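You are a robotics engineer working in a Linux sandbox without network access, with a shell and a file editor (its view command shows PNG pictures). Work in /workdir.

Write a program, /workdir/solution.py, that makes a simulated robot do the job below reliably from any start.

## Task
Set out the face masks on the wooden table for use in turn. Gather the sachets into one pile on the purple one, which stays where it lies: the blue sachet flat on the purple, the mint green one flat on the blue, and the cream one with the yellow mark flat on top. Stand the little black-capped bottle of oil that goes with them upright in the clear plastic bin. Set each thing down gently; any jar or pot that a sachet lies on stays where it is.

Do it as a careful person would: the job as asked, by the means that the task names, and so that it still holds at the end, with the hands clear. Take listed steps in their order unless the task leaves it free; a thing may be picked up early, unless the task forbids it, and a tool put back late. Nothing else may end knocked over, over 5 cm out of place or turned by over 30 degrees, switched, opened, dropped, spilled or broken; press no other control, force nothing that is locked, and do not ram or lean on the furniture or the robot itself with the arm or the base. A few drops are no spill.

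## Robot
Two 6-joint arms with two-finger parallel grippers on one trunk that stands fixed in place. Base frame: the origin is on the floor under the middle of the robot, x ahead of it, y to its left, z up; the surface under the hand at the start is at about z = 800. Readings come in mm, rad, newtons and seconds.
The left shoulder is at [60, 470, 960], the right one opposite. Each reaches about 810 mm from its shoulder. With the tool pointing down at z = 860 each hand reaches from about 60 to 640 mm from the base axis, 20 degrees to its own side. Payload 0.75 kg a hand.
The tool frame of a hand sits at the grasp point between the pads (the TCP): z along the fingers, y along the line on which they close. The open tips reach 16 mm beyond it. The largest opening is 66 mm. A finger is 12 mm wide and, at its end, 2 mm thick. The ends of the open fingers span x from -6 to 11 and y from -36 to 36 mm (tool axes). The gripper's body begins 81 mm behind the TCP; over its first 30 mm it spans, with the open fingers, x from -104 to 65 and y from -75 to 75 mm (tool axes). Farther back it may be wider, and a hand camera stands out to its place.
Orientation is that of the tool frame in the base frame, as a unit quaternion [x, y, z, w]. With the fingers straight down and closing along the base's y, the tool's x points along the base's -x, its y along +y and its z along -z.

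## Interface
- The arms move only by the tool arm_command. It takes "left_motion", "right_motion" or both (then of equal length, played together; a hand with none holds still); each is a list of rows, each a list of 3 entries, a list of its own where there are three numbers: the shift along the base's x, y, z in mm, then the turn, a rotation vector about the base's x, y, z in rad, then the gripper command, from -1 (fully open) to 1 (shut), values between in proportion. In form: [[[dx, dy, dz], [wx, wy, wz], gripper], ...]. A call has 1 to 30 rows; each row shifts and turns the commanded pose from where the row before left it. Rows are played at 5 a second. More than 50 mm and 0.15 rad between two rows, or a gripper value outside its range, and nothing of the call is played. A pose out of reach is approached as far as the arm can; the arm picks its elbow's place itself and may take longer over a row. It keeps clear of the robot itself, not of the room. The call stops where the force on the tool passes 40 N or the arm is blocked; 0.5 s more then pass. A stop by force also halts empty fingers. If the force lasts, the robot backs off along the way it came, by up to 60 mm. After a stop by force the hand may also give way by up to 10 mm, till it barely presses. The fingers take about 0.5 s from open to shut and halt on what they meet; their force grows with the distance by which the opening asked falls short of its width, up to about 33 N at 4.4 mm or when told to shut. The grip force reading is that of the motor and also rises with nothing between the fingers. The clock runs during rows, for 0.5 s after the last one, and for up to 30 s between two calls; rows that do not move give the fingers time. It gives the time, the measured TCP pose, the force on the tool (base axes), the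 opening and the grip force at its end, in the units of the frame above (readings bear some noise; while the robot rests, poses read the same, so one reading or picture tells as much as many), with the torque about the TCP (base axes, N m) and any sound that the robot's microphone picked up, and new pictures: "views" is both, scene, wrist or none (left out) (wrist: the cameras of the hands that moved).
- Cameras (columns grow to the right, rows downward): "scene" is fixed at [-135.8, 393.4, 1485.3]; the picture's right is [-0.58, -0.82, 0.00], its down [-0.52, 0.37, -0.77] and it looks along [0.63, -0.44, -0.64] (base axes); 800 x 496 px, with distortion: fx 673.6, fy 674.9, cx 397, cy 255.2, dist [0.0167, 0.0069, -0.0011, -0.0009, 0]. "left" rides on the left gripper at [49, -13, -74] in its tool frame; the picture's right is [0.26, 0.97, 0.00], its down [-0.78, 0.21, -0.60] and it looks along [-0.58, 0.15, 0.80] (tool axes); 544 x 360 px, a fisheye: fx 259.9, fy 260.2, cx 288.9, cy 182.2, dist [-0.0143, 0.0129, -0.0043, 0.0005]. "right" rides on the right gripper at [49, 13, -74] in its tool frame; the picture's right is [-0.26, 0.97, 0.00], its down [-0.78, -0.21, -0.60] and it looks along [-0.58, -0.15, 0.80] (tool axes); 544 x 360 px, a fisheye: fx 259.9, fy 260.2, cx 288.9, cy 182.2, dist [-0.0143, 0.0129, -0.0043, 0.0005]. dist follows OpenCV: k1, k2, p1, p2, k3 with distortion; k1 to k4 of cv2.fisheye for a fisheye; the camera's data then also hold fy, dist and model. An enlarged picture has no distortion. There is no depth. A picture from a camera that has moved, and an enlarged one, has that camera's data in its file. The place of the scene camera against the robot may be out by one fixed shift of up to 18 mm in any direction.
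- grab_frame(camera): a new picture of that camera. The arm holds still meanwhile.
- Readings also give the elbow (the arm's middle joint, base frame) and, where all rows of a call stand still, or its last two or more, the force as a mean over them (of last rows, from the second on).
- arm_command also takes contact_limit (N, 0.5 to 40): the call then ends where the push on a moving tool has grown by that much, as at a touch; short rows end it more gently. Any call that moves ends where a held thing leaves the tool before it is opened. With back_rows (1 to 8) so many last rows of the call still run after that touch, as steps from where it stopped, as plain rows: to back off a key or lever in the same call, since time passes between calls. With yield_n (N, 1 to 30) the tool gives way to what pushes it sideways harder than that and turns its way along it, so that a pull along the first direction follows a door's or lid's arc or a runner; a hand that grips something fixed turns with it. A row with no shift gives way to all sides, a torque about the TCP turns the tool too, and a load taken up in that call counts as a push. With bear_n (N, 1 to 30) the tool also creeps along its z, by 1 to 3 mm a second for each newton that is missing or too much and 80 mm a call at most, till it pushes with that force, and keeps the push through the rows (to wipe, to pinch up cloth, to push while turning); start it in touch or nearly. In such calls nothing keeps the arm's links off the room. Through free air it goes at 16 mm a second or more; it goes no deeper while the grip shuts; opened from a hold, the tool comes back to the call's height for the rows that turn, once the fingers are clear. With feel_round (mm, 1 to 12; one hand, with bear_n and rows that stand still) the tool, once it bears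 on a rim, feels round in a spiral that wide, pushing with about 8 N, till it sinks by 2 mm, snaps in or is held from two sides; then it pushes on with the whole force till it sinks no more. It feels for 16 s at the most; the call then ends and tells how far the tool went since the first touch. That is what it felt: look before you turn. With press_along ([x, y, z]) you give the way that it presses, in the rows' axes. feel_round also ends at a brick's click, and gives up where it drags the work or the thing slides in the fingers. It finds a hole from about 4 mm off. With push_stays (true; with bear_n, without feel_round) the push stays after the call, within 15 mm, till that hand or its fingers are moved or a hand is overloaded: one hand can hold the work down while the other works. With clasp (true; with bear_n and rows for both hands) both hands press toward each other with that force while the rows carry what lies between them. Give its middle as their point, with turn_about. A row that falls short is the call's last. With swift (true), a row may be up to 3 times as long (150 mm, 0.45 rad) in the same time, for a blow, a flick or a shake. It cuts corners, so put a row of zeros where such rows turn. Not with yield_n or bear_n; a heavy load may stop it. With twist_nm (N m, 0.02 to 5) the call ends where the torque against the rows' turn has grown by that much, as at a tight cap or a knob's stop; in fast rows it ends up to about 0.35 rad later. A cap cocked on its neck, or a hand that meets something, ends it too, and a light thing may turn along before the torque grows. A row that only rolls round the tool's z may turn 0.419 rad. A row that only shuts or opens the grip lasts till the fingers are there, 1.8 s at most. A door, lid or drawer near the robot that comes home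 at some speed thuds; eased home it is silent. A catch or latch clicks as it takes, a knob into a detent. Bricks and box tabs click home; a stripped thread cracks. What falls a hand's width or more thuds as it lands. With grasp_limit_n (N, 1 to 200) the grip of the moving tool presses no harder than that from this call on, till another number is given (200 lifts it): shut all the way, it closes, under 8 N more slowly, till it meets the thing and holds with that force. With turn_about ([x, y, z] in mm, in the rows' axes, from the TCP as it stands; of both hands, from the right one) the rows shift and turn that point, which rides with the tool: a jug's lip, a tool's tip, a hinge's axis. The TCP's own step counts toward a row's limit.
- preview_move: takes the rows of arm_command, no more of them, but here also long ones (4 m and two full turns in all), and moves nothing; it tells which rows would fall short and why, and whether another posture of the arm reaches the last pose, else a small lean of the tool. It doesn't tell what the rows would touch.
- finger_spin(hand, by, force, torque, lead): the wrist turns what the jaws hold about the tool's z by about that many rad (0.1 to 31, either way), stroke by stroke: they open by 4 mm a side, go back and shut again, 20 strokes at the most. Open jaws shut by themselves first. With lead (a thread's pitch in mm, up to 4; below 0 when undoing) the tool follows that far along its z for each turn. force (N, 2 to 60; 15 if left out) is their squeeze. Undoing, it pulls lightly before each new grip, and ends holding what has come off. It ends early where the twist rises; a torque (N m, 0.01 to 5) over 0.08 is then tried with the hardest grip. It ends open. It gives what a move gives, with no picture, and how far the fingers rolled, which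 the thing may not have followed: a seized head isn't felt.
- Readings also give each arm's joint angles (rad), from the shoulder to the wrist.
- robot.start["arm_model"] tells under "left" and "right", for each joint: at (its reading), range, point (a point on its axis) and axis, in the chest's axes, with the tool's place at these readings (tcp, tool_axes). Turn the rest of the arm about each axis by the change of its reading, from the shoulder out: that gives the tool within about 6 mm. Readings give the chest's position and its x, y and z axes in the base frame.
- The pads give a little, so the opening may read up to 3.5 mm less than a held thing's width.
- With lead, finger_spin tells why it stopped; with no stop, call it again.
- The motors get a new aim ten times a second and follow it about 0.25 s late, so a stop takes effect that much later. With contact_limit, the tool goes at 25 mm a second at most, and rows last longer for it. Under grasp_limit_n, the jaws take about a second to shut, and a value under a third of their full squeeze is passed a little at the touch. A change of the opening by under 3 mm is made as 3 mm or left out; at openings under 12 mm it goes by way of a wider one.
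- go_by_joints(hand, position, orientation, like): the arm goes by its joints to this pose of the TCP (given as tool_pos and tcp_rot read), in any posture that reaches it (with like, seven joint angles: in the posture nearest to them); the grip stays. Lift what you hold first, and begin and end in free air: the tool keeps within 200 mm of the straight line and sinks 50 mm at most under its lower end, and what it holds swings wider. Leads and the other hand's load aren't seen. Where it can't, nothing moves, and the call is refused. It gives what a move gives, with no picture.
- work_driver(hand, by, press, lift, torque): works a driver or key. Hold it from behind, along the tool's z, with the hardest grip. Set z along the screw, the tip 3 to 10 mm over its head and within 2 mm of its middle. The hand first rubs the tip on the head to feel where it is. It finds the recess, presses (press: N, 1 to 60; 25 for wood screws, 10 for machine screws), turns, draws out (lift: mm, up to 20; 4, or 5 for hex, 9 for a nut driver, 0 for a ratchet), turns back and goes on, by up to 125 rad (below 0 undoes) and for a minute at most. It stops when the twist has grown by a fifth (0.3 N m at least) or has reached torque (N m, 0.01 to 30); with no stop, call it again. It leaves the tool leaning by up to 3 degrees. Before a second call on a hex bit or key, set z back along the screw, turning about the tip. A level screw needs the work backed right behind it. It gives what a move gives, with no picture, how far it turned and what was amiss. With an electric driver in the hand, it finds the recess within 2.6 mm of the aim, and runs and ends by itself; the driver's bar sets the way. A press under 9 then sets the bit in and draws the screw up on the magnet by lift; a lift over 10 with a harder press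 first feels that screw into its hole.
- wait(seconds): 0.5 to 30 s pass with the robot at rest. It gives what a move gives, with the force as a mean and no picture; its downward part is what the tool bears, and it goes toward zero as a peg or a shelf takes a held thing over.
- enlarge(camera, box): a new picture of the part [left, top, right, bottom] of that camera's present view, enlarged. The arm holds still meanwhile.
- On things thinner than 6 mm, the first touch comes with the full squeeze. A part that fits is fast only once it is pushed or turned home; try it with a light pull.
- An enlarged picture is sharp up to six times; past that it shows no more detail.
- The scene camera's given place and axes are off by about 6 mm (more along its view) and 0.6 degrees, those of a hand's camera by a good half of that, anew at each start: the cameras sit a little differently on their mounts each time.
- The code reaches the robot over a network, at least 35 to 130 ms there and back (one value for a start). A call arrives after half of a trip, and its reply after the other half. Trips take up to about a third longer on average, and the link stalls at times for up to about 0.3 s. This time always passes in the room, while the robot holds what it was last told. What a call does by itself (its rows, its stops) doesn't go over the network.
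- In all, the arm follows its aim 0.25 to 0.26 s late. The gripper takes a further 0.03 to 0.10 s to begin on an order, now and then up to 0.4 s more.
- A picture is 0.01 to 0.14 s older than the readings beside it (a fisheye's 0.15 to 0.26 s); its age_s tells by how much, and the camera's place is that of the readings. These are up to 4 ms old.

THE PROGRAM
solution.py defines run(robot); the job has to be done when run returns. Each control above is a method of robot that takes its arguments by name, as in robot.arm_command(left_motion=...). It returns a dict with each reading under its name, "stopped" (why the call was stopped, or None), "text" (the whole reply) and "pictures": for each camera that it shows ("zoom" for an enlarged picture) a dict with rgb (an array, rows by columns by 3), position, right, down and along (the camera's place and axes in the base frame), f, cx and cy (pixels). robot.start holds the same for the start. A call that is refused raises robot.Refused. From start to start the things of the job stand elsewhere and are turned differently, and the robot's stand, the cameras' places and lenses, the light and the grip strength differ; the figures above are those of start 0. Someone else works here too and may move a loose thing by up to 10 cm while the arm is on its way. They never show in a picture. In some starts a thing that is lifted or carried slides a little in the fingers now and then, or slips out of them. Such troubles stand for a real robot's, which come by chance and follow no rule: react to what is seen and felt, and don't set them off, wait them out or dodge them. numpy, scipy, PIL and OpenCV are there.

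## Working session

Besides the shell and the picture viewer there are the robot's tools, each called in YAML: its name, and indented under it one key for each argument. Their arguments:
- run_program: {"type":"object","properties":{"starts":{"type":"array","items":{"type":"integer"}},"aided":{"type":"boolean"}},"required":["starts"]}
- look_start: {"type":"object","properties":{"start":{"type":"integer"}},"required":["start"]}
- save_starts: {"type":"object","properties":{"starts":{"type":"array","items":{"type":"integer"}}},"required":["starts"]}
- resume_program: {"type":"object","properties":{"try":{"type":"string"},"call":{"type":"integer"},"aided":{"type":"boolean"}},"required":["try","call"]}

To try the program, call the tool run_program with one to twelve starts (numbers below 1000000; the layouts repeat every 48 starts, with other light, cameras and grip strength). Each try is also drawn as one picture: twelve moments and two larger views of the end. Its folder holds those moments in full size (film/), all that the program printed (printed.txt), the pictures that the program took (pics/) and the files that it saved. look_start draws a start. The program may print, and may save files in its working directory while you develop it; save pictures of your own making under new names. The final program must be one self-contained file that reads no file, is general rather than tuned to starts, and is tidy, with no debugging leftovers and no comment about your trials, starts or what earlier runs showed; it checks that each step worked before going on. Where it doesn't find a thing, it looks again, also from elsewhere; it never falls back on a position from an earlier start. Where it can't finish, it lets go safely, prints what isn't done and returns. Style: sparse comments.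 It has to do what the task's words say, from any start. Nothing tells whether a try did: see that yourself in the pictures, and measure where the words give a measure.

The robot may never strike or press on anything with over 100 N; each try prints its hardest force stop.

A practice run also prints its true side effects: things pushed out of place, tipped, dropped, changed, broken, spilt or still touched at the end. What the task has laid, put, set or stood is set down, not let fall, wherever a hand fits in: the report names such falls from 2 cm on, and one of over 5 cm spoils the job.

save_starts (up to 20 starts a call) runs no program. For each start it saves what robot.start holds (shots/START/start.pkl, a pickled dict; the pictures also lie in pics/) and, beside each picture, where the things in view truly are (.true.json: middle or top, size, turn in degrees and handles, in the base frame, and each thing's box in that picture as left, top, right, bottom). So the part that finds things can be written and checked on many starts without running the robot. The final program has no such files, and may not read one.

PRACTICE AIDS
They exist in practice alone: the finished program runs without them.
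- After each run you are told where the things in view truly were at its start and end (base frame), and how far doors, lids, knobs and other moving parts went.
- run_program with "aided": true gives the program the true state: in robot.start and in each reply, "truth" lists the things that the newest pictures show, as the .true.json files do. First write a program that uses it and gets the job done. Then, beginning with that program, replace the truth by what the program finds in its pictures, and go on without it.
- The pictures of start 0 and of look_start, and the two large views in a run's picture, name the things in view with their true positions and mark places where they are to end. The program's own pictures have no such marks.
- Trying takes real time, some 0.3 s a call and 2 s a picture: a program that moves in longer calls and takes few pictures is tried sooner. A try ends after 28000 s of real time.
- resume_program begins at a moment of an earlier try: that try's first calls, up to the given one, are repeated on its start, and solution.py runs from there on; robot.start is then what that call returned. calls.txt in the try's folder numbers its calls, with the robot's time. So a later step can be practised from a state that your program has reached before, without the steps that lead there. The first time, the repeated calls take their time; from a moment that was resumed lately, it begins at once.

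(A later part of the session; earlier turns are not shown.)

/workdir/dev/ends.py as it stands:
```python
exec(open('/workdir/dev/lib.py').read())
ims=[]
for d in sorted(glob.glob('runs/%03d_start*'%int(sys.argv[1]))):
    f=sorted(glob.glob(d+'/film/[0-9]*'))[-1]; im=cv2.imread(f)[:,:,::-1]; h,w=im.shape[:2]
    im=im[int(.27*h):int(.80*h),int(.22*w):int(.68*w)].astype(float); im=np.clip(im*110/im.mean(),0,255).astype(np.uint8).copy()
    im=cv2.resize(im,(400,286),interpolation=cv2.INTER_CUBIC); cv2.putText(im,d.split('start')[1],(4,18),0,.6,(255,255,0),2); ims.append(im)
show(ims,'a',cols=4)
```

run_program:
  starts: [577,578,579,580,581,582,583,584,585,586,587,588]

```text
start 577: the program ran to its end; ended at 326 s after 188 calls; force stops 0; side effects: none; picture: runs/093_start577/film.png
truly, at the start (base frame, mm): oil dropper bottle middle [400.0, 49.0, 840.0], turned -90.0 degrees; clear organiser bin top [535.0, -164.0, 803.0], turned 178.0 degrees; face mask sachet middle [370.0, -91.0, 897.0], turned -90.0 degrees; face mask sachet middle [559.0, 69.0, 802.0], turned -168.0 degrees; face mask sachet middle [580.0, 259.0, 855.0], turned -90.0 degrees; face mask sachet middle [380.0, 189.0, 855.0], turned -90.0 degrees; cotton bud pot middle [370.0, -91.0, 847.0], turned -90.0 degrees; lid middle [400.0, 49.0, 874.0], turned -90.0 degrees; clay mask jar middle [380.0, 189.0, 825.0], turned -90.0 degrees; clear organiser bin middle [535.0, -164.0, 837.0], turned 178.0 degrees; face cream jar middle [580.0, 259.0, 825.0], turned -90.0 degrees
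truly, at the end (base frame, mm): oil dropper bottle middle [536.0, -162.0, 843.0], turned -139.0 degrees; clear organiser bin top [535.0, -164.0, 803.0], turned 178.0 degrees; face mask sachet middle [562.0, 75.0, 807.0]; face mask sachet middle [559.0, 69.0, 802.0], turned -168.0 degrees; face mask sachet middle [557.0, 74.0, 811.0]; face mask sachet middle [555.0, 74.0, 814.0]; lid middle [380.0, 189.0, 848.0], turned -90.0 degrees
Done: the sachets are piled and the bottle stands in the bin.

start 578: the program ran to its end; ended at 306 s after 173 calls; force stops 0; side effects: none; picture: runs/093_start578/film.png
truly, at the start (base frame, mm): oil dropper bottle middle [400.0, 64.0, 840.0], turned -90.0 degrees; clear organiser bin top [530.0, -126.0, 803.0], turned 0.0 degrees; face mask sachet middle [370.0, -76.0, 897.0], turned -90.0 degrees; face mask sachet middle [552.0, 138.0, 802.0], turned 91.0 degrees; face mask sachet middle [580.0, 274.0, 855.0], turned -90.0 degrees; face mask sachet middle [380.0, 204.0, 855.0], turned -90.0 degrees; cotton bud pot middle [370.0, -76.0, 847.0], turned -90.0 degrees; lid middle [400.0, 64.0, 874.0], turned -90.0 degrees; clay mask jar middle [380.0, 204.0, 825.0], turned -90.0 degrees; clear organiser bin middle [530.0, -126.0, 837.0], turned 0.0 degrees; face cream jar middle [580.0, 274.0, 825.0], turned -90.0 degrees
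truly, at the end (base frame, mm): oil dropper bottle middle [527.0, -125.0, 843.0], turned -136.0 degrees; clear organiser bin top [528.0, -128.0, 803.0], turned 0.0 degrees; face mask sachet middle [554.0, 138.0, 806.0]; face mask sachet middle [552.0, 138.0, 803.0]; face mask sachet middle [546.0, 128.0, 810.0]; face mask sachet middle [545.0, 139.0, 814.0]; lid middle [380.0, 202.0, 848.0], turned -90.0 degrees
Done: the sachets are piled and the bottle stands in the bin.

start 579: the program ran to its end; ended at 328 s after 178 calls; force stops 0; side effects: none; picture: runs/093_start579/film.png
truly, at the start (base frame, mm): oil dropper bottle middle [350.0, 66.0, 840.0], turned -90.0 degrees; clear organiser bin top [451.0, -131.0, 803.0], turned 4.0 degrees; face mask sachet middle [320.0, -74.0, 897.0], turned -90.0 degrees; face mask sachet middle [555.0, 116.0, 802.0], turned -172.0 degrees; face mask sachet middle [530.0, 276.0, 855.0], turned -90.0 degrees; face mask sachet middle [330.0, 206.0, 855.0], turned -90.0 degrees; cotton bud pot middle [320.0, -74.0, 847.0], turned -90.0 degrees; lid middle [350.0, 66.0, 874.0], turned -90.0 degrees; clear organiser bin middle [451.0, -131.0, 837.0], turned 4.0 degrees; clay mask jar middle [330.0, 206.0, 825.0], turned -90.0 degrees; face cream jar middle [530.0, 276.0, 825.0], turned -90.0 degrees
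truly, at the end (base frame, mm): oil dropper bottle middle [454.0, -127.0, 843.0], turned -141.0 degrees; clear organiser bin top [451.0, -131.0, 803.0], turned 4.0 degrees; face mask sachet middle [558.0, 107.0, 806.0]; face mask sachet middle [555.0, 116.0, 802.0], turned -172.0 degrees; face mask sachet middle [548.0, 110.0, 811.0]; face mask sachet middle [556.0, 107.0, 815.0]; lid middle [330.0, 204.0, 848.0], turned -90.0 degrees; lid middle [530.0, 273.0, 848.0], turned -90.0 degrees
Done: the sachets are piled and the bottle stands in the bin.

start 580: the program ran to its end; ended at 312 s after 178 calls; force stops 0; side effects: none; picture: runs/093_start580/film.png
truly, at the start (base frame, mm): oil dropper bottle middle [450.0, 66.0, 840.0], turned -90.0 degrees; face mask sachet middle [420.0, -74.0, 897.0], turned -90.0 degrees; face mask sachet middle [615.0, 119.0, 802.0], turned 141.0 degrees; face mask sachet middle [630.0, 276.0, 855.0], turned -90.0 degrees; face mask sachet middle [430.0, 206.0, 855.0], turned -90.0 degrees; cotton bud pot middle [420.0, -74.0, 847.0], turned -90.0 degrees; lid middle [450.0, 66.0, 874.0], turned -90.0 degrees; clay mask jar middle [430.0, 206.0, 825.0], turned -90.0 degrees; clear organiser bin middle [564.0, -148.0, 837.0], turned -175.0 degrees
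truly, at the end (base frame, mm): oil dropper bottle middle [564.0, -147.0, 843.0], turned -139.0 degrees; clear organiser bin top [564.0, -148.0, 803.0], turned -175.0 degrees; face mask sachet middle [637.0, 89.0, 806.0]; face mask sachet middle [615.0, 119.0, 802.0], turned 141.0 degrees; face mask sachet middle [628.0, 96.0, 810.0]; face mask sachet middle [620.0, 103.0, 814.0]; lid middle [430.0, 204.0, 848.0], turned -90.0 degrees; dial middle [0.0, -770.0, 868.0], turned to 0.0 degrees (shut 0.0, open 355.0)
truly, parts that move: dial turns from 0 (shut) to 355 (open) degrees: 0 at the start, 0 to 0 on the way, 0 at the end
Done: the sachets are piled and the bottle stands in the bin.

start 581: the program ran to its end; ended at 335 s after 184 calls; force stops 0; side effects: none; picture: runs/093_start581/film.png
truly, at the start (base frame, mm): oil dropper bottle middle [348.0, -10.0, 840.0], turned -90.0 degrees; clear organiser bin top [512.0, -211.0, 803.0], turned 71.0 degrees; face mask sachet middle [318.0, -150.0, 897.0], turned -90.0 degrees; face mask sachet middle [532.0, 44.0, 802.0], turned 176.0 degrees; face mask sachet middle [528.0, 200.0, 855.0], turned -90.0 degrees; face mask sachet middle [328.0, 130.0, 855.0], turned -90.0 degrees; cotton bud pot middle [318.0, -150.0, 847.0], turned -90.0 degrees; lid middle [348.0, -10.0, 874.0], turned -90.0 degrees; clay mask jar middle [328.0, 130.0, 825.0], turned -90.0 degrees; clear organiser bin middle [512.0, -211.0, 837.0], turned 71.0 degrees; face cream jar middle [528.0, 200.0, 825.0], turned -90.0 degrees
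truly, at the end (base frame, mm): oil dropper bottle middle [515.0, -208.0, 843.0], turned -88.0 degrees; clear organiser bin top [512.0, -211.0, 803.0], turned 71.0 degrees; face mask sachet middle [531.0, 46.0, 807.0]; face mask sachet middle [532.0, 44.0, 802.0], turned 176.0 degrees; face mask sachet middle [540.0, 41.0, 811.0]; face mask sachet middle [533.0, 41.0, 815.0]
truly, parts that move: dial turns from 0 (shut) to 355 (open) degrees: 0 at the start, 0 to 0 on the way, 0 at the end
Done: the sachets are piled and the bottle stands in the bin.

start 582: the program ran to its end; ended at 333 s after 172 calls; force stops 0; side effects: none; picture: runs/093_start582/film.png
truly, at the start (base frame, mm): oil dropper bottle middle [400.0, 124.0, 840.0], turned -90.0 degrees; clear organiser bin top [517.0, -167.0, 803.0], turned 3.0 degrees; face mask sachet middle [370.0, -16.0, 897.0], turned -90.0 degrees; face mask sachet middle [535.0, 188.0, 802.0], turned 83.0 degrees; face mask sachet middle [580.0, 334.0, 855.0], turned -90.0 degrees; face mask sachet middle [380.0, 264.0, 855.0], turned -90.0 degrees; cotton bud pot middle [370.0, -16.0, 847.0], turned -90.0 degrees; lid middle [400.0, 124.0, 874.0], turned -90.0 degrees; clear organiser bin middle [517.0, -167.0, 837.0], turned 3.0 degrees; clay mask jar middle [380.0, 264.0, 825.0], turned -90.0 degrees
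truly, at the end (base frame, mm): oil dropper bottle middle [515.0, -143.0, 843.0], turned -58.0 degrees; clear organiser bin top [515.0, -168.0, 803.0], turned 3.0 degrees; face mask sachet middle [550.0, 172.0, 807.0]; face mask sachet middle [535.0, 188.0, 802.0], turned 83.0 degrees; face mask sachet middle [569.0, 173.0, 810.0]; face mask sachet middle [553.0, 182.0, 815.0]; lid middle [380.0, 263.0, 848.0], turned -90.0 degrees; clay mask jar middle [380.0, 263.0, 825.0], turned -90.0 degrees; lid middle [577.0, 336.0, 848.0], turned -84.0 degrees; dial middle [-50.0, -720.0, 868.0], turned to 0.0 degrees (shut 0.0, open 355.0)
truly, parts that move: dial turns from 0 (shut) to 355 (open) degrees: 0 at the start, 0 to 0 on the way, 0 at the end
Done: the sachets are piled and the bottle stands in the bin.

start 583: the program ran to its end; ended at 399 s after 204 calls; force stops 0; side effects: none; picture: runs/093_start583/film.png
truly, at the start (base frame, mm): oil dropper bottle middle [284.0, -60.0, 840.0], turned -90.0 degrees; clear organiser bin top [432.0, -244.0, 803.0], turned -65.0 degrees; face mask sachet middle [254.0, -200.0, 897.0], turned -90.0 degrees; face mask sachet middle [414.0, -50.0, 802.0], turned 0.0 degrees; face mask sachet middle [464.0, 150.0, 855.0], turned -90.0 degrees; face mask sachet middle [264.0, 80.0, 855.0], turned -90.0 degrees; clay mask jar middle [264.0, 80.0, 825.0], turned -90.0 degrees; lid middle [284.0, -60.0, 874.0], turned -90.0 degrees; cotton bud pot middle [254.0, -200.0, 847.0], turned -90.0 degrees; face cream jar middle [464.0, 150.0, 825.0], turned -90.0 degrees; clear organiser bin middle [432.0, -244.0, 837.0], turned -65.0 degrees
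truly, at the end (base frame, mm): oil dropper bottle middle [435.0, -240.0, 843.0], turned -60.0 degrees; clear organiser bin top [432.0, -244.0, 803.0], turned -65.0 degrees; face mask sachet middle [410.0, -57.0, 807.0]; face mask sachet middle [414.0, -50.0, 802.0], turned 0.0 degrees; face mask sachet middle [412.0, -47.0, 811.0]; face mask sachet middle [416.0, -43.0, 815.0]; lid middle [435.0, -240.0, 877.0], turned -60.0 degrees; cotton bud pot middle [254.0, -200.0, 847.0], turned -90.0 degrees; clear organiser bin middle [432.0, -244.0, 837.0], turned -65.0 degrees
Done: the sachets are piled and the bottle stands in the bin.

start 584: the program ran to its end; ended at 339 s after 184 calls; force stops 0; side effects: none; picture: runs/093_start584/film.png
truly, at the start (base frame, mm): oil dropper bottle middle [400.0, 119.0, 840.0], turned -90.0 degrees; clear organiser bin top [524.0, -116.0, 803.0], turned -4.0 degrees; face mask sachet middle [370.0, -21.0, 897.0], turned -90.0 degrees; face mask sachet middle [595.0, 160.0, 802.0], turned -164.0 degrees; face mask sachet middle [580.0, 329.0, 855.0], turned -90.0 degrees; face mask sachet middle [380.0, 259.0, 855.0], turned -90.0 degrees; cotton bud pot middle [370.0, -21.0, 847.0], turned -90.0 degrees; lid middle [400.0, 119.0, 874.0], turned -90.0 degrees; clay mask jar middle [380.0, 259.0, 825.0], turned -90.0 degrees; clear organiser bin middle [524.0, -116.0, 837.0], turned -4.0 degrees; face cream jar middle [580.0, 329.0, 825.0], turned -90.0 degrees
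truly, at the end (base frame, mm): oil dropper bottle middle [522.0, -87.0, 843.0], turned -73.0 degrees; clear organiser bin top [524.0, -116.0, 803.0], turned -4.0 degrees; face mask sachet middle [605.0, 162.0, 807.0]; face mask sachet middle [595.0, 160.0, 802.0], turned -164.0 degrees; face mask sachet middle [604.0, 156.0, 811.0]; face mask sachet middle [603.0, 151.0, 815.0]; lid middle [380.0, 257.0, 848.0], turned -89.0 degrees; clay mask jar middle [380.0, 257.0, 825.0], turned -89.0 degrees; lid middle [580.0, 325.0, 848.0], turned -90.0 degrees
truly, parts that move: dial turns from 0 (shut) to 355 (open) degrees: 0 at the start, 0 to 0 on the way, 0 at the end
Done: the sachets are piled and the bottle stands in the bin.

start 585: the program ran to its end; ended at 312 s after 179 calls; force stops 0; side effects: none; picture: runs/093_start585/film.png
truly, at the start (base frame, mm): oil dropper bottle middle [400.0, 56.0, 840.0], turned -90.0 degrees; clear organiser bin top [530.0, -134.0, 803.0], turned 0.0 degrees; face mask sachet middle [370.0, -84.0, 897.0], turned -90.0 degrees; face mask sachet middle [527.0, 90.0, 802.0], turned 118.0 degrees; face mask sachet middle [580.0, 266.0, 855.0], turned -90.0 degrees; face mask sachet middle [380.0, 196.0, 855.0], turned -90.0 degrees; cotton bud pot middle [370.0, -84.0, 847.0], turned -90.0 degrees; lid middle [400.0, 56.0, 874.0], turned -90.0 degrees; clay mask jar middle [380.0, 196.0, 825.0], turned -90.0 degrees; clear organiser bin middle [530.0, -134.0, 837.0], turned 0.0 degrees
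truly, at the end (base frame, mm): oil dropper bottle middle [529.0, -131.0, 843.0], turned -138.0 degrees; clear organiser bin top [530.0, -134.0, 803.0], turned 0.0 degrees; face mask sachet middle [538.0, 96.0, 807.0]; face mask sachet middle [527.0, 90.0, 802.0], turned 118.0 degrees; face mask sachet middle [530.0, 95.0, 811.0]; face mask sachet middle [535.0, 95.0, 815.0]; lid middle [380.0, 196.0, 848.0], turned -90.0 degrees
Done: the sachets are piled and the bottle stands in the bin.

start 586: the program ran to its end; ended at 381 s after 209 calls; force stops 0; side effects: none; picture: runs/093_start586/film.png
truly, at the start (base frame, mm): oil dropper bottle middle [450.0, 149.0, 840.0], turned -90.0 degrees; clear organiser bin top [581.0, -108.0, 803.0], turned -8.0 degrees; face mask sachet middle [420.0, 9.0, 897.0], turned -90.0 degrees; face mask sachet middle [610.0, 174.0, 802.0], turned -140.0 degrees; face mask sachet middle [630.0, 359.0, 855.0], turned -90.0 degrees; face mask sachet middle [430.0, 289.0, 855.0], turned -90.0 degrees; cotton bud pot middle [420.0, 9.0, 847.0], turned -90.0 degrees; clay mask jar middle [430.0, 289.0, 825.0], turned -90.0 degrees; lid middle [450.0, 149.0, 874.0], turned -90.0 degrees; clear organiser bin middle [581.0, -108.0, 837.0], turned -8.0 degrees; face cream jar middle [630.0, 359.0, 825.0], turned -90.0 degrees
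truly, at the end (base frame, mm): oil dropper bottle middle [580.0, -129.0, 843.0], turned -69.0 degrees; clear organiser bin top [581.0, -108.0, 803.0], turned -8.0 degrees; face mask sachet middle [618.0, 173.0, 807.0]; face mask sachet middle [610.0, 174.0, 802.0], turned -140.0 degrees; face mask sachet middle [610.0, 179.0, 811.0]; face mask sachet middle [610.0, 174.0, 815.0]; lid middle [430.0, 288.0, 848.0], turned -90.0 degrees; clay mask jar middle [430.0, 288.0, 825.0], turned -90.0 degrees; dial middle [0.0, -720.0, 868.0], turned to 0.0 degrees (shut 0.0, open 355.0); kitchen timer middle [0.0, -720.0, 837.0], turned -170.0 degrees
truly, parts that move: dial turns from 0 (shut) to 355 (open) degrees: 0 at the start, 0 to 0 on the way, 0 at the end
Done: the sachets are piled and the bottle stands in the bin.

start 587: the program ran to its end; ended at 389 s after 214 calls; force stops 0; side effects: none; picture: runs/093_start587/film.png
truly, at the start (base frame, mm): oil dropper bottle middle [450.0, 120.0, 840.0], turned -90.0 degrees; clear organiser bin top [550.0, -101.0, 803.0], turned 176.0 degrees; face mask sachet middle [420.0, -20.0, 897.0], turned -90.0 degrees; face mask sachet middle [628.0, 154.0, 802.0], turned -69.0 degrees; face mask sachet middle [630.0, 330.0, 855.0], turned -90.0 degrees; face mask sachet middle [430.0, 260.0, 855.0], turned -90.0 degrees; cotton bud pot middle [420.0, -20.0, 847.0], turned -90.0 degrees; lid middle [450.0, 120.0, 874.0], turned -90.0 degrees; clear organiser bin middle [550.0, -101.0, 837.0], turned 176.0 degrees; clay mask jar middle [430.0, 260.0, 825.0], turned -90.0 degrees
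truly, at the end (base frame, mm): oil dropper bottle middle [549.0, -98.0, 843.0], turned -109.0 degrees; clear organiser bin top [550.0, -101.0, 803.0], turned 176.0 degrees; face mask sachet middle [637.0, 145.0, 807.0]; face mask sachet middle [628.0, 154.0, 802.0], turned -69.0 degrees; face mask sachet middle [636.0, 164.0, 811.0]; face mask sachet middle [636.0, 165.0, 815.0]; lid middle [430.0, 260.0, 848.0], turned -90.0 degrees; dial middle [0.0, -720.0, 868.0], turned to 0.0 degrees (shut 0.0, open 355.0); clay mask jar middle [430.0, 260.0, 825.0], turned -90.0 degrees; kitchen timer middle [0.0, -720.0, 837.0], turned -170.0 degrees
truly, parts that move: dial turns from 0 (shut) to 355 (open) degrees: 0 at the start, 0 to 0 on the way, 0 at the end
Done: the sachets are piled and the bottle stands in the bin.

start 588: the program ran to its end; ended at 324 s after 174 calls; force stops 0; side effects: none; picture: runs/093_start588/film.png
truly, at the start (base frame, mm): oil dropper bottle middle [400.0, -8.0, 840.0], turned -90.0 degrees; clear organiser bin top [521.0, -216.0, 803.0], turned -11.0 degrees; face mask sachet middle [370.0, -148.0, 897.0], turned -90.0 degrees; face mask sachet middle [520.0, 44.0, 802.0], turned 174.0 degrees; face mask sachet middle [580.0, 202.0, 855.0], turned -90.0 degrees; face mask sachet middle [380.0, 132.0, 855.0], turned -90.0 degrees; cotton bud pot middle [370.0, -148.0, 847.0], turned -90.0 degrees; clay mask jar middle [380.0, 132.0, 825.0], turned -90.0 degrees; lid middle [400.0, -8.0, 874.0], turned -90.0 degrees; face cream jar middle [580.0, 202.0, 825.0], turned -90.0 degrees; clear organiser bin middle [521.0, -216.0, 837.0], turned -11.0 degrees
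truly, at the end (base frame, mm): oil dropper bottle middle [522.0, -212.0, 843.0], turned -144.0 degrees; clear organiser bin top [521.0, -216.0, 803.0], turned -11.0 degrees; face mask sachet middle [548.0, 39.0, 807.0]; face mask sachet middle [520.0, 44.0, 802.0], turned 174.0 degrees; face mask sachet middle [534.0, 40.0, 811.0]; face mask sachet middle [532.0, 36.0, 815.0]
Done: the sachets are piled and the bottle stands in the bin.
```

```bash
cd /workdir && python dev/ends.py 093 && cp view/a.png view/ends093.png
```

```text
(no output)
```

View /workdir/view/ends093.png

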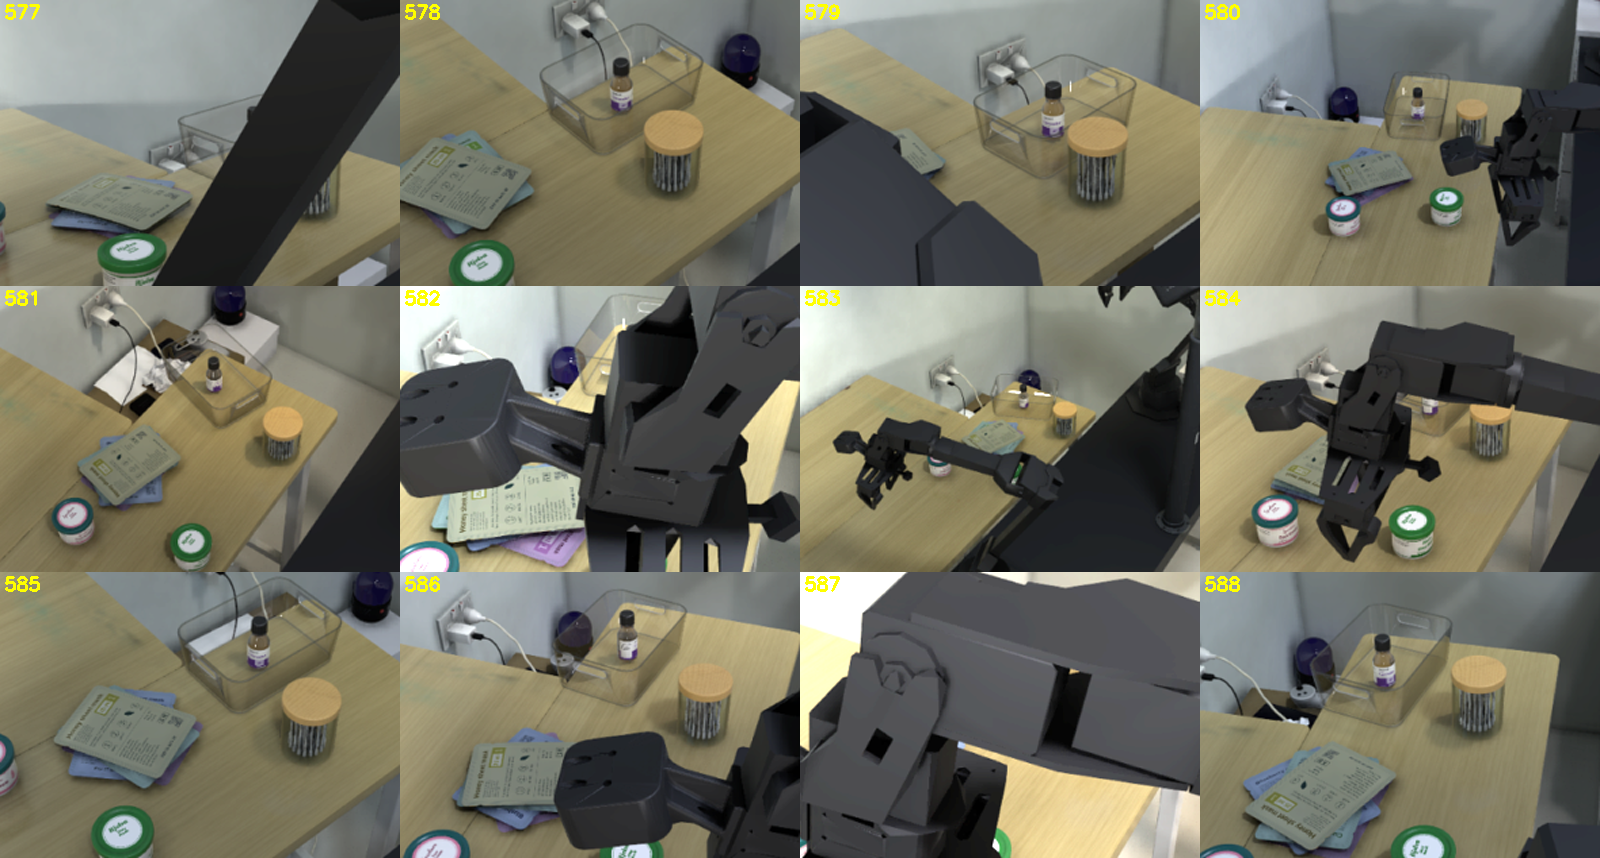

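run_program:
  starts: [589,590,591,592,593,594,595,596,597,598,599,600]

```text
start 589: the program ran to its end; ended at 331 s after 184 calls; force stops 0; side effects: none; picture: runs/094_start589/film.png
truly, at the start (base frame, mm): oil dropper bottle middle [400.0, 119.0, 840.0], turned -90.0 degrees; clear organiser bin top [520.0, -184.0, 803.0], turned 168.0 degrees; face mask sachet middle [370.0, -21.0, 897.0], turned -90.0 degrees; face mask sachet middle [553.0, 44.0, 802.0], turned -28.0 degrees; face mask sachet middle [580.0, 329.0, 855.0], turned -90.0 degrees; face mask sachet middle [380.0, 259.0, 855.0], turned -90.0 degrees; clay mask jar middle [380.0, 259.0, 825.0], turned -90.0 degrees; lid middle [400.0, 119.0, 874.0], turned -90.0 degrees; cotton bud pot middle [370.0, -21.0, 847.0], turned -90.0 degrees; clear organiser bin middle [520.0, -184.0, 837.0], turned 168.0 degrees
truly, at the end (base frame, mm): oil dropper bottle middle [526.0, -157.0, 843.0], turned -74.0 degrees; clear organiser bin top [520.0, -184.0, 803.0], turned 168.0 degrees; face mask sachet middle [553.0, 37.0, 807.0]; face mask sachet middle [553.0, 44.0, 802.0], turned -28.0 degrees; face mask sachet middle [550.0, 40.0, 811.0]; face mask sachet middle [549.0, 42.0, 815.0]; lid middle [380.0, 257.0, 848.0], turned -90.0 degrees; clay mask jar middle [380.0, 257.0, 825.0], turned -90.0 degrees; lid middle [580.0, 327.0, 848.0], turned -90.0 degrees
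truly, parts that move: dial turns from 0 (shut) to 355 (open) degrees: 0 at the start, 0 to 0 on the way, 0 at the end
Done: the sachets are piled and the bottle stands in the bin.

start 590: the program ran to its end; ended at 336 s after 180 calls; force stops 0; side effects: none; picture: runs/094_start590/film.png
truly, at the start (base frame, mm): oil dropper bottle middle [400.0, 82.0, 840.0], turned -90.0 degrees; face mask sachet middle [370.0, -58.0, 897.0], turned -90.0 degrees; face mask sachet middle [556.0, 114.0, 802.0], turned 30.0 degrees; face mask sachet middle [580.0, 292.0, 855.0], turned -90.0 degrees; face mask sachet middle [380.0, 222.0, 855.0], turned -90.0 degrees; cotton bud pot middle [370.0, -58.0, 847.0], turned -90.0 degrees; lid middle [400.0, 82.0, 874.0], turned -90.0 degrees; clay mask jar middle [380.0, 222.0, 825.0], turned -90.0 degrees; clear organiser bin middle [516.0, -106.0, 837.0], turned -14.0 degrees; face cream jar middle [580.0, 292.0, 825.0], turned -90.0 degrees
truly, at the end (base frame, mm): oil dropper bottle middle [514.0, -105.0, 843.0], turned -80.0 degrees; clear organiser bin top [515.0, -107.0, 803.0], turned -15.0 degrees; face mask sachet middle [573.0, 121.0, 807.0]; face mask sachet middle [556.0, 114.0, 802.0], turned 30.0 degrees; face mask sachet middle [562.0, 108.0, 810.0]; face mask sachet middle [560.0, 109.0, 814.0]; lid middle [380.0, 221.0, 848.0], turned -90.0 degrees; clay mask jar middle [380.0, 221.0, 825.0], turned -90.0 degrees
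Done: the sachets are piled and the bottle stands in the bin.

start 591: the program ran to its end; ended at 311 s after 178 calls; force stops 0; side effects: none; picture: runs/094_start591/film.png
truly, at the start (base frame, mm): oil dropper bottle middle [350.0, 25.0, 840.0], turned -90.0 degrees; clear organiser bin top [397.0, -276.0, 803.0], turned 82.0 degrees; face mask sachet middle [320.0, -115.0, 897.0], turned -90.0 degrees; face mask sachet middle [524.0, 36.0, 802.0], turned -69.0 degrees; face mask sachet middle [530.0, 235.0, 855.0], turned -90.0 degrees; face mask sachet middle [330.0, 165.0, 855.0], turned -90.0 degrees; cotton bud pot middle [320.0, -115.0, 847.0], turned -90.0 degrees; lid middle [350.0, 25.0, 874.0], turned -90.0 degrees; clay mask jar middle [330.0, 165.0, 825.0], turned -90.0 degrees; clear organiser bin middle [397.0, -276.0, 837.0], turned 82.0 degrees
truly, at the end (base frame, mm): oil dropper bottle middle [397.0, -274.0, 843.0], turned -90.0 degrees; clear organiser bin top [397.0, -276.0, 803.0], turned 81.0 degrees; face mask sachet middle [527.0, 42.0, 807.0]; face mask sachet middle [524.0, 36.0, 802.0], turned -68.0 degrees; face mask sachet middle [521.0, 41.0, 811.0]; face mask sachet middle [523.0, 40.0, 815.0]; lid middle [397.0, -274.0, 877.0], turned -90.0 degrees; clear organiser bin middle [397.0, -276.0, 837.0], turned 81.0 degrees
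Done: the sachets are piled and the bottle stands in the bin.

start 592: the program ran to its end; ended at 320 s after 186 calls; force stops 0; side effects: none; picture: runs/094_start592/film.png
truly, at the start (base frame, mm): oil dropper bottle middle [400.0, 70.0, 840.0], turned -90.0 degrees; clear organiser bin top [505.0, -180.0, 803.0], turned -177.0 degrees; face mask sachet middle [370.0, -70.0, 897.0], turned -90.0 degrees; face mask sachet middle [561.0, 46.0, 802.0], turned 44.0 degrees; face mask sachet middle [580.0, 280.0, 855.0], turned -90.0 degrees; face mask sachet middle [380.0, 210.0, 855.0], turned -90.0 degrees; cotton bud pot middle [370.0, -70.0, 847.0], turned -90.0 degrees; lid middle [400.0, 70.0, 874.0], turned -90.0 degrees; clear organiser bin middle [505.0, -180.0, 837.0], turned -177.0 degrees; clay mask jar middle [380.0, 210.0, 825.0], turned -90.0 degrees; face cream jar middle [580.0, 280.0, 825.0], turned -90.0 degrees
truly, at the end (base frame, mm): oil dropper bottle middle [529.0, -172.0, 843.0], turned -174.0 degrees; clear organiser bin top [505.0, -180.0, 803.0], turned -177.0 degrees; face mask sachet middle [562.0, 33.0, 806.0]; face mask sachet middle [561.0, 46.0, 802.0], turned 44.0 degrees; face mask sachet middle [561.0, 40.0, 811.0]; face mask sachet middle [561.0, 36.0, 815.0]; lid middle [380.0, 208.0, 848.0], turned -90.0 degrees; clay mask jar middle [380.0, 208.0, 825.0], turned -90.0 degrees
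Done: the sachets are piled and the bottle stands in the bin.

start 593: the program ran to its end; ended at 369 s after 190 calls; force stops 0; side effects: none; picture: runs/094_start593/film.png
truly, at the start (base frame, mm): oil dropper bottle middle [350.0, -28.0, 840.0], turned -90.0 degrees; clear organiser bin top [480.0, -218.0, 803.0], turned 0.0 degrees; face mask sachet middle [320.0, -168.0, 897.0], turned -90.0 degrees; face mask sachet middle [536.0, 50.0, 802.0], turned 170.0 degrees; face mask sachet middle [530.0, 182.0, 855.0], turned -90.0 degrees; face mask sachet middle [330.0, 112.0, 855.0], turned -90.0 degrees; cotton bud pot middle [320.0, -168.0, 847.0], turned -90.0 degrees; lid middle [350.0, -28.0, 874.0], turned -90.0 degrees; clay mask jar middle [330.0, 112.0, 825.0], turned -90.0 degrees; clear organiser bin middle [480.0, -218.0, 837.0], turned 0.0 degrees; face cream jar middle [530.0, 182.0, 825.0], turned -90.0 degrees
truly, at the end (base frame, mm): oil dropper bottle middle [484.0, -218.0, 843.0], turned -130.0 degrees; clear organiser bin top [480.0, -218.0, 803.0], turned 0.0 degrees; face mask sachet middle [540.0, 37.0, 807.0]; face mask sachet middle [536.0, 50.0, 802.0], turned 170.0 degrees; face mask sachet middle [539.0, 40.0, 811.0]; face mask sachet middle [545.0, 39.0, 815.0]; lid middle [484.0, -218.0, 877.0], turned -130.0 degrees
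Done: the sachets are piled and the bottle stands in the bin.

start 594: the program ran to its end; ended at 323 s after 182 calls; force stops 0; side effects: none; picture: runs/094_start594/film.png
truly, at the start (base frame, mm): oil dropper bottle middle [400.0, 103.0, 840.0], turned -90.0 degrees; clear organiser bin top [527.0, -132.0, 803.0], turned -163.0 degrees; face mask sachet middle [370.0, -37.0, 897.0], turned -90.0 degrees; face mask sachet middle [607.0, 97.0, 802.0], turned -87.0 degrees; face mask sachet middle [580.0, 313.0, 855.0], turned -90.0 degrees; face mask sachet middle [380.0, 243.0, 855.0], turned -90.0 degrees; cotton bud pot middle [370.0, -37.0, 847.0], turned -90.0 degrees; lid middle [400.0, 103.0, 874.0], turned -90.0 degrees; clay mask jar middle [380.0, 243.0, 825.0], turned -90.0 degrees; clear organiser bin middle [527.0, -132.0, 837.0], turned -163.0 degrees
truly, at the end (base frame, mm): oil dropper bottle middle [528.0, -134.0, 843.0], turned -126.0 degrees; clear organiser bin top [527.0, -132.0, 803.0], turned -163.0 degrees; face mask sachet middle [604.0, 100.0, 807.0]; face mask sachet middle [607.0, 97.0, 802.0], turned -87.0 degrees; face mask sachet middle [596.0, 102.0, 811.0]; face mask sachet middle [603.0, 103.0, 815.0]; lid middle [380.0, 243.0, 848.0], turned -90.0 degrees; clay mask jar middle [380.0, 243.0, 825.0], turned -90.0 degrees; lid middle [580.0, 312.0, 848.0], turned -90.0 degrees
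Done: the sachets are piled and the bottle stands in the bin.

start 595: the program ran to its end; ended at 341 s after 185 calls; force stops 0; side effects: none; picture: runs/094_start595/film.png
truly, at the start (base frame, mm): oil dropper bottle middle [308.0, -60.0, 840.0], turned -90.0 degrees; clear organiser bin top [433.0, -241.0, 803.0], turned -5.0 degrees; face mask sachet middle [278.0, -200.0, 897.0], turned -90.0 degrees; face mask sachet middle [565.0, -23.0, 802.0], turned -54.0 degrees; face mask sachet middle [488.0, 150.0, 855.0], turned -90.0 degrees; face mask sachet middle [288.0, 80.0, 855.0], turned -90.0 degrees; clay mask jar middle [288.0, 80.0, 825.0], turned -90.0 degrees; lid middle [308.0, -60.0, 874.0], turned -90.0 degrees; face cream jar middle [488.0, 150.0, 825.0], turned -90.0 degrees; cotton bud pot middle [278.0, -200.0, 847.0], turned -90.0 degrees; clear organiser bin middle [433.0, -241.0, 837.0], turned -5.0 degrees
truly, at the end (base frame, mm): oil dropper bottle middle [435.0, -240.0, 843.0], turned -132.0 degrees; clear organiser bin top [433.0, -241.0, 803.0], turned -5.0 degrees; face mask sachet middle [567.0, -26.0, 807.0]; face mask sachet middle [565.0, -23.0, 802.0], turned -54.0 degrees; face mask sachet middle [563.0, -25.0, 811.0]; face mask sachet middle [558.0, -25.0, 815.0]; lid middle [435.0, -240.0, 877.0], turned -132.0 degrees; cotton bud pot middle [278.0, -200.0, 847.0], turned -90.0 degrees; clear organiser bin middle [433.0, -241.0, 837.0], turned -5.0 degrees
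Done: the sachets are piled and the bottle stands in the bin.

start 596: the program ran to its end; ended at 340 s after 191 calls; force stops 0; side effects: none; picture: runs/094_start596/film.png
truly, at the start (base frame, mm): oil dropper bottle middle [344.0, -10.0, 840.0], turned -90.0 degrees; clear organiser bin top [506.0, -200.0, 803.0], turned 69.0 degrees; face mask sachet middle [314.0, -150.0, 897.0], turned -90.0 degrees; face mask sachet middle [546.0, 29.0, 802.0], turned -33.0 degrees; face mask sachet middle [524.0, 200.0, 855.0], turned -90.0 degrees; face mask sachet middle [324.0, 130.0, 855.0], turned -90.0 degrees; cotton bud pot middle [314.0, -150.0, 847.0], turned -90.0 degrees; lid middle [344.0, -10.0, 874.0], turned -90.0 degrees; clay mask jar middle [324.0, 130.0, 825.0], turned -90.0 degrees; clear organiser bin middle [506.0, -200.0, 837.0], turned 69.0 degrees; face cream jar middle [524.0, 200.0, 825.0], turned -90.0 degrees
truly, at the end (base frame, mm): oil dropper bottle middle [507.0, -197.0, 843.0], turned -102.0 degrees; clear organiser bin top [506.0, -201.0, 803.0], turned 68.0 degrees; face mask sachet middle [523.0, 20.0, 807.0]; face mask sachet middle [546.0, 29.0, 802.0], turned -33.0 degrees; face mask sachet middle [539.0, 14.0, 811.0]; face mask sachet middle [531.0, 22.0, 815.0]
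Done: the sachets are piled and the bottle stands in the bin.

start 597: the program ran to its end; ended at 324 s after 177 calls; force stops 0; side effects: none; picture: runs/094_start597/film.png
truly, at the start (base frame, mm): oil dropper bottle middle [400.0, 69.0, 840.0], turned -90.0 degrees; clear organiser bin top [527.0, -109.0, 803.0], turned 2.0 degrees; face mask sachet middle [370.0, -71.0, 897.0], turned -90.0 degrees; face mask sachet middle [536.0, 114.0, 802.0], turned 62.0 degrees; face mask sachet middle [580.0, 279.0, 855.0], turned -90.0 degrees; face mask sachet middle [380.0, 209.0, 855.0], turned -90.0 degrees; cotton bud pot middle [370.0, -71.0, 847.0], turned -90.0 degrees; lid middle [400.0, 69.0, 874.0], turned -90.0 degrees; clear organiser bin middle [527.0, -109.0, 837.0], turned 2.0 degrees; clay mask jar middle [380.0, 209.0, 825.0], turned -90.0 degrees; face cream jar middle [580.0, 279.0, 825.0], turned -90.0 degrees
truly, at the end (base frame, mm): oil dropper bottle middle [530.0, -110.0, 843.0], turned -136.0 degrees; clear organiser bin top [527.0, -109.0, 803.0], turned 2.0 degrees; face mask sachet middle [543.0, 115.0, 807.0]; face mask sachet middle [536.0, 114.0, 802.0], turned 62.0 degrees; face mask sachet middle [545.0, 127.0, 811.0]; face mask sachet middle [542.0, 128.0, 815.0]; lid middle [380.0, 209.0, 848.0], turned -90.0 degrees
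Done: the sachets are piled and the bottle stands in the bin.

start 598: the program ran to its end; ended at 327 s after 180 calls; force stops 0; side effects: none; picture: runs/094_start598/film.png
truly, at the start (base frame, mm): oil dropper bottle middle [336.0, -10.0, 840.0], turned -90.0 degrees; clear organiser bin top [517.0, -173.0, 803.0], turned 11.0 degrees; face mask sachet middle [306.0, -150.0, 897.0], turned -90.0 degrees; face mask sachet middle [575.0, 52.0, 802.0], turned -58.0 degrees; face mask sachet middle [516.0, 200.0, 855.0], turned -90.0 degrees; face mask sachet middle [316.0, 130.0, 855.0], turned -90.0 degrees; cotton bud pot middle [306.0, -150.0, 847.0], turned -90.0 degrees; clay mask jar middle [316.0, 130.0, 825.0], turned -90.0 degrees; lid middle [336.0, -10.0, 874.0], turned -90.0 degrees; face cream jar middle [516.0, 200.0, 825.0], turned -90.0 degrees; clear organiser bin middle [517.0, -173.0, 837.0], turned 11.0 degrees
truly, at the end (base frame, mm): oil dropper bottle middle [517.0, -170.0, 843.0], turned -126.0 degrees; clear organiser bin top [517.0, -173.0, 803.0], turned 11.0 degrees; face mask sachet middle [583.0, 35.0, 807.0]; face mask sachet middle [575.0, 52.0, 802.0], turned -58.0 degrees; face mask sachet middle [568.0, 48.0, 811.0]; face mask sachet middle [571.0, 48.0, 815.0]; dial middle [-50.0, -720.0, 868.0], turned to 0.0 degrees (shut 0.0, open 355.0)
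truly, parts that move: dial turns from 0 (shut) to 355 (open) degrees: 0 at the start, 0 to 0 on the way, 0 at the end
Done: the sachets are piled and the bottle stands in the bin.

start 599: the program ran to its end; ended at 338 s after 184 calls; force stops 0; side effects: none; picture: runs/094_start599/film.png
truly, at the start (base frame, mm): oil dropper bottle middle [348.0, -10.0, 840.0], turned -90.0 degrees; clear organiser bin top [519.0, -202.0, 803.0], turned 160.0 degrees; face mask sachet middle [318.0, -150.0, 897.0], turned -90.0 degrees; face mask sachet middle [577.0, 31.0, 802.0], turned -48.0 degrees; face mask sachet middle [528.0, 200.0, 855.0], turned -90.0 degrees; face mask sachet middle [328.0, 130.0, 855.0], turned -90.0 degrees; lid middle [348.0, -10.0, 874.0], turned -90.0 degrees; cotton bud pot middle [318.0, -150.0, 847.0], turned -90.0 degrees; clear organiser bin middle [519.0, -202.0, 837.0], turned 160.0 degrees
truly, at the end (base frame, mm): oil dropper bottle middle [522.0, -192.0, 843.0], turned -147.0 degrees; clear organiser bin top [517.0, -196.0, 803.0], turned 160.0 degrees; face mask sachet middle [590.0, 3.0, 806.0]; face mask sachet middle [577.0, 31.0, 803.0]; face mask sachet middle [581.0, 24.0, 810.0]; face mask sachet middle [579.0, 29.0, 814.0]
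Done: the sachets are piled and the bottle stands in the bin.

start 600: the program ran to its end; ended at 340 s after 177 calls; force stops 0; side effects: none; picture: runs/094_start600/film.png
truly, at the start (base frame, mm): oil dropper bottle middle [350.0, 19.0, 840.0], turned -90.0 degrees; clear organiser bin top [468.0, -307.0, 803.0], turned -83.0 degrees; face mask sachet middle [320.0, -121.0, 897.0], turned -90.0 degrees; face mask sachet middle [551.0, 80.0, 802.0], turned 62.0 degrees; face mask sachet middle [530.0, 229.0, 855.0], turned -90.0 degrees; face mask sachet middle [330.0, 159.0, 855.0], turned -90.0 degrees; cotton bud pot middle [320.0, -121.0, 847.0], turned -90.0 degrees; lid middle [350.0, 19.0, 874.0], turned -90.0 degrees; clay mask jar middle [330.0, 159.0, 825.0], turned -90.0 degrees; clear organiser bin middle [468.0, -307.0, 837.0], turned -83.0 degrees; face cream jar middle [530.0, 229.0, 825.0], turned -90.0 degrees
truly, at the end (base frame, mm): oil dropper bottle middle [468.0, -305.0, 843.0], turned -67.0 degrees; clear organiser bin top [468.0, -307.0, 803.0], turned -83.0 degrees; face mask sachet middle [539.0, 68.0, 807.0]; face mask sachet middle [551.0, 80.0, 802.0], turned 62.0 degrees; face mask sachet middle [542.0, 76.0, 811.0]; face mask sachet middle [543.0, 76.0, 814.0]; lid middle [468.0, -305.0, 877.0], turned -67.0 degrees; clear organiser bin middle [468.0, -307.0, 837.0], turned -83.0 degrees
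Done: the sachets are piled and the bottle stands in the bin.
```

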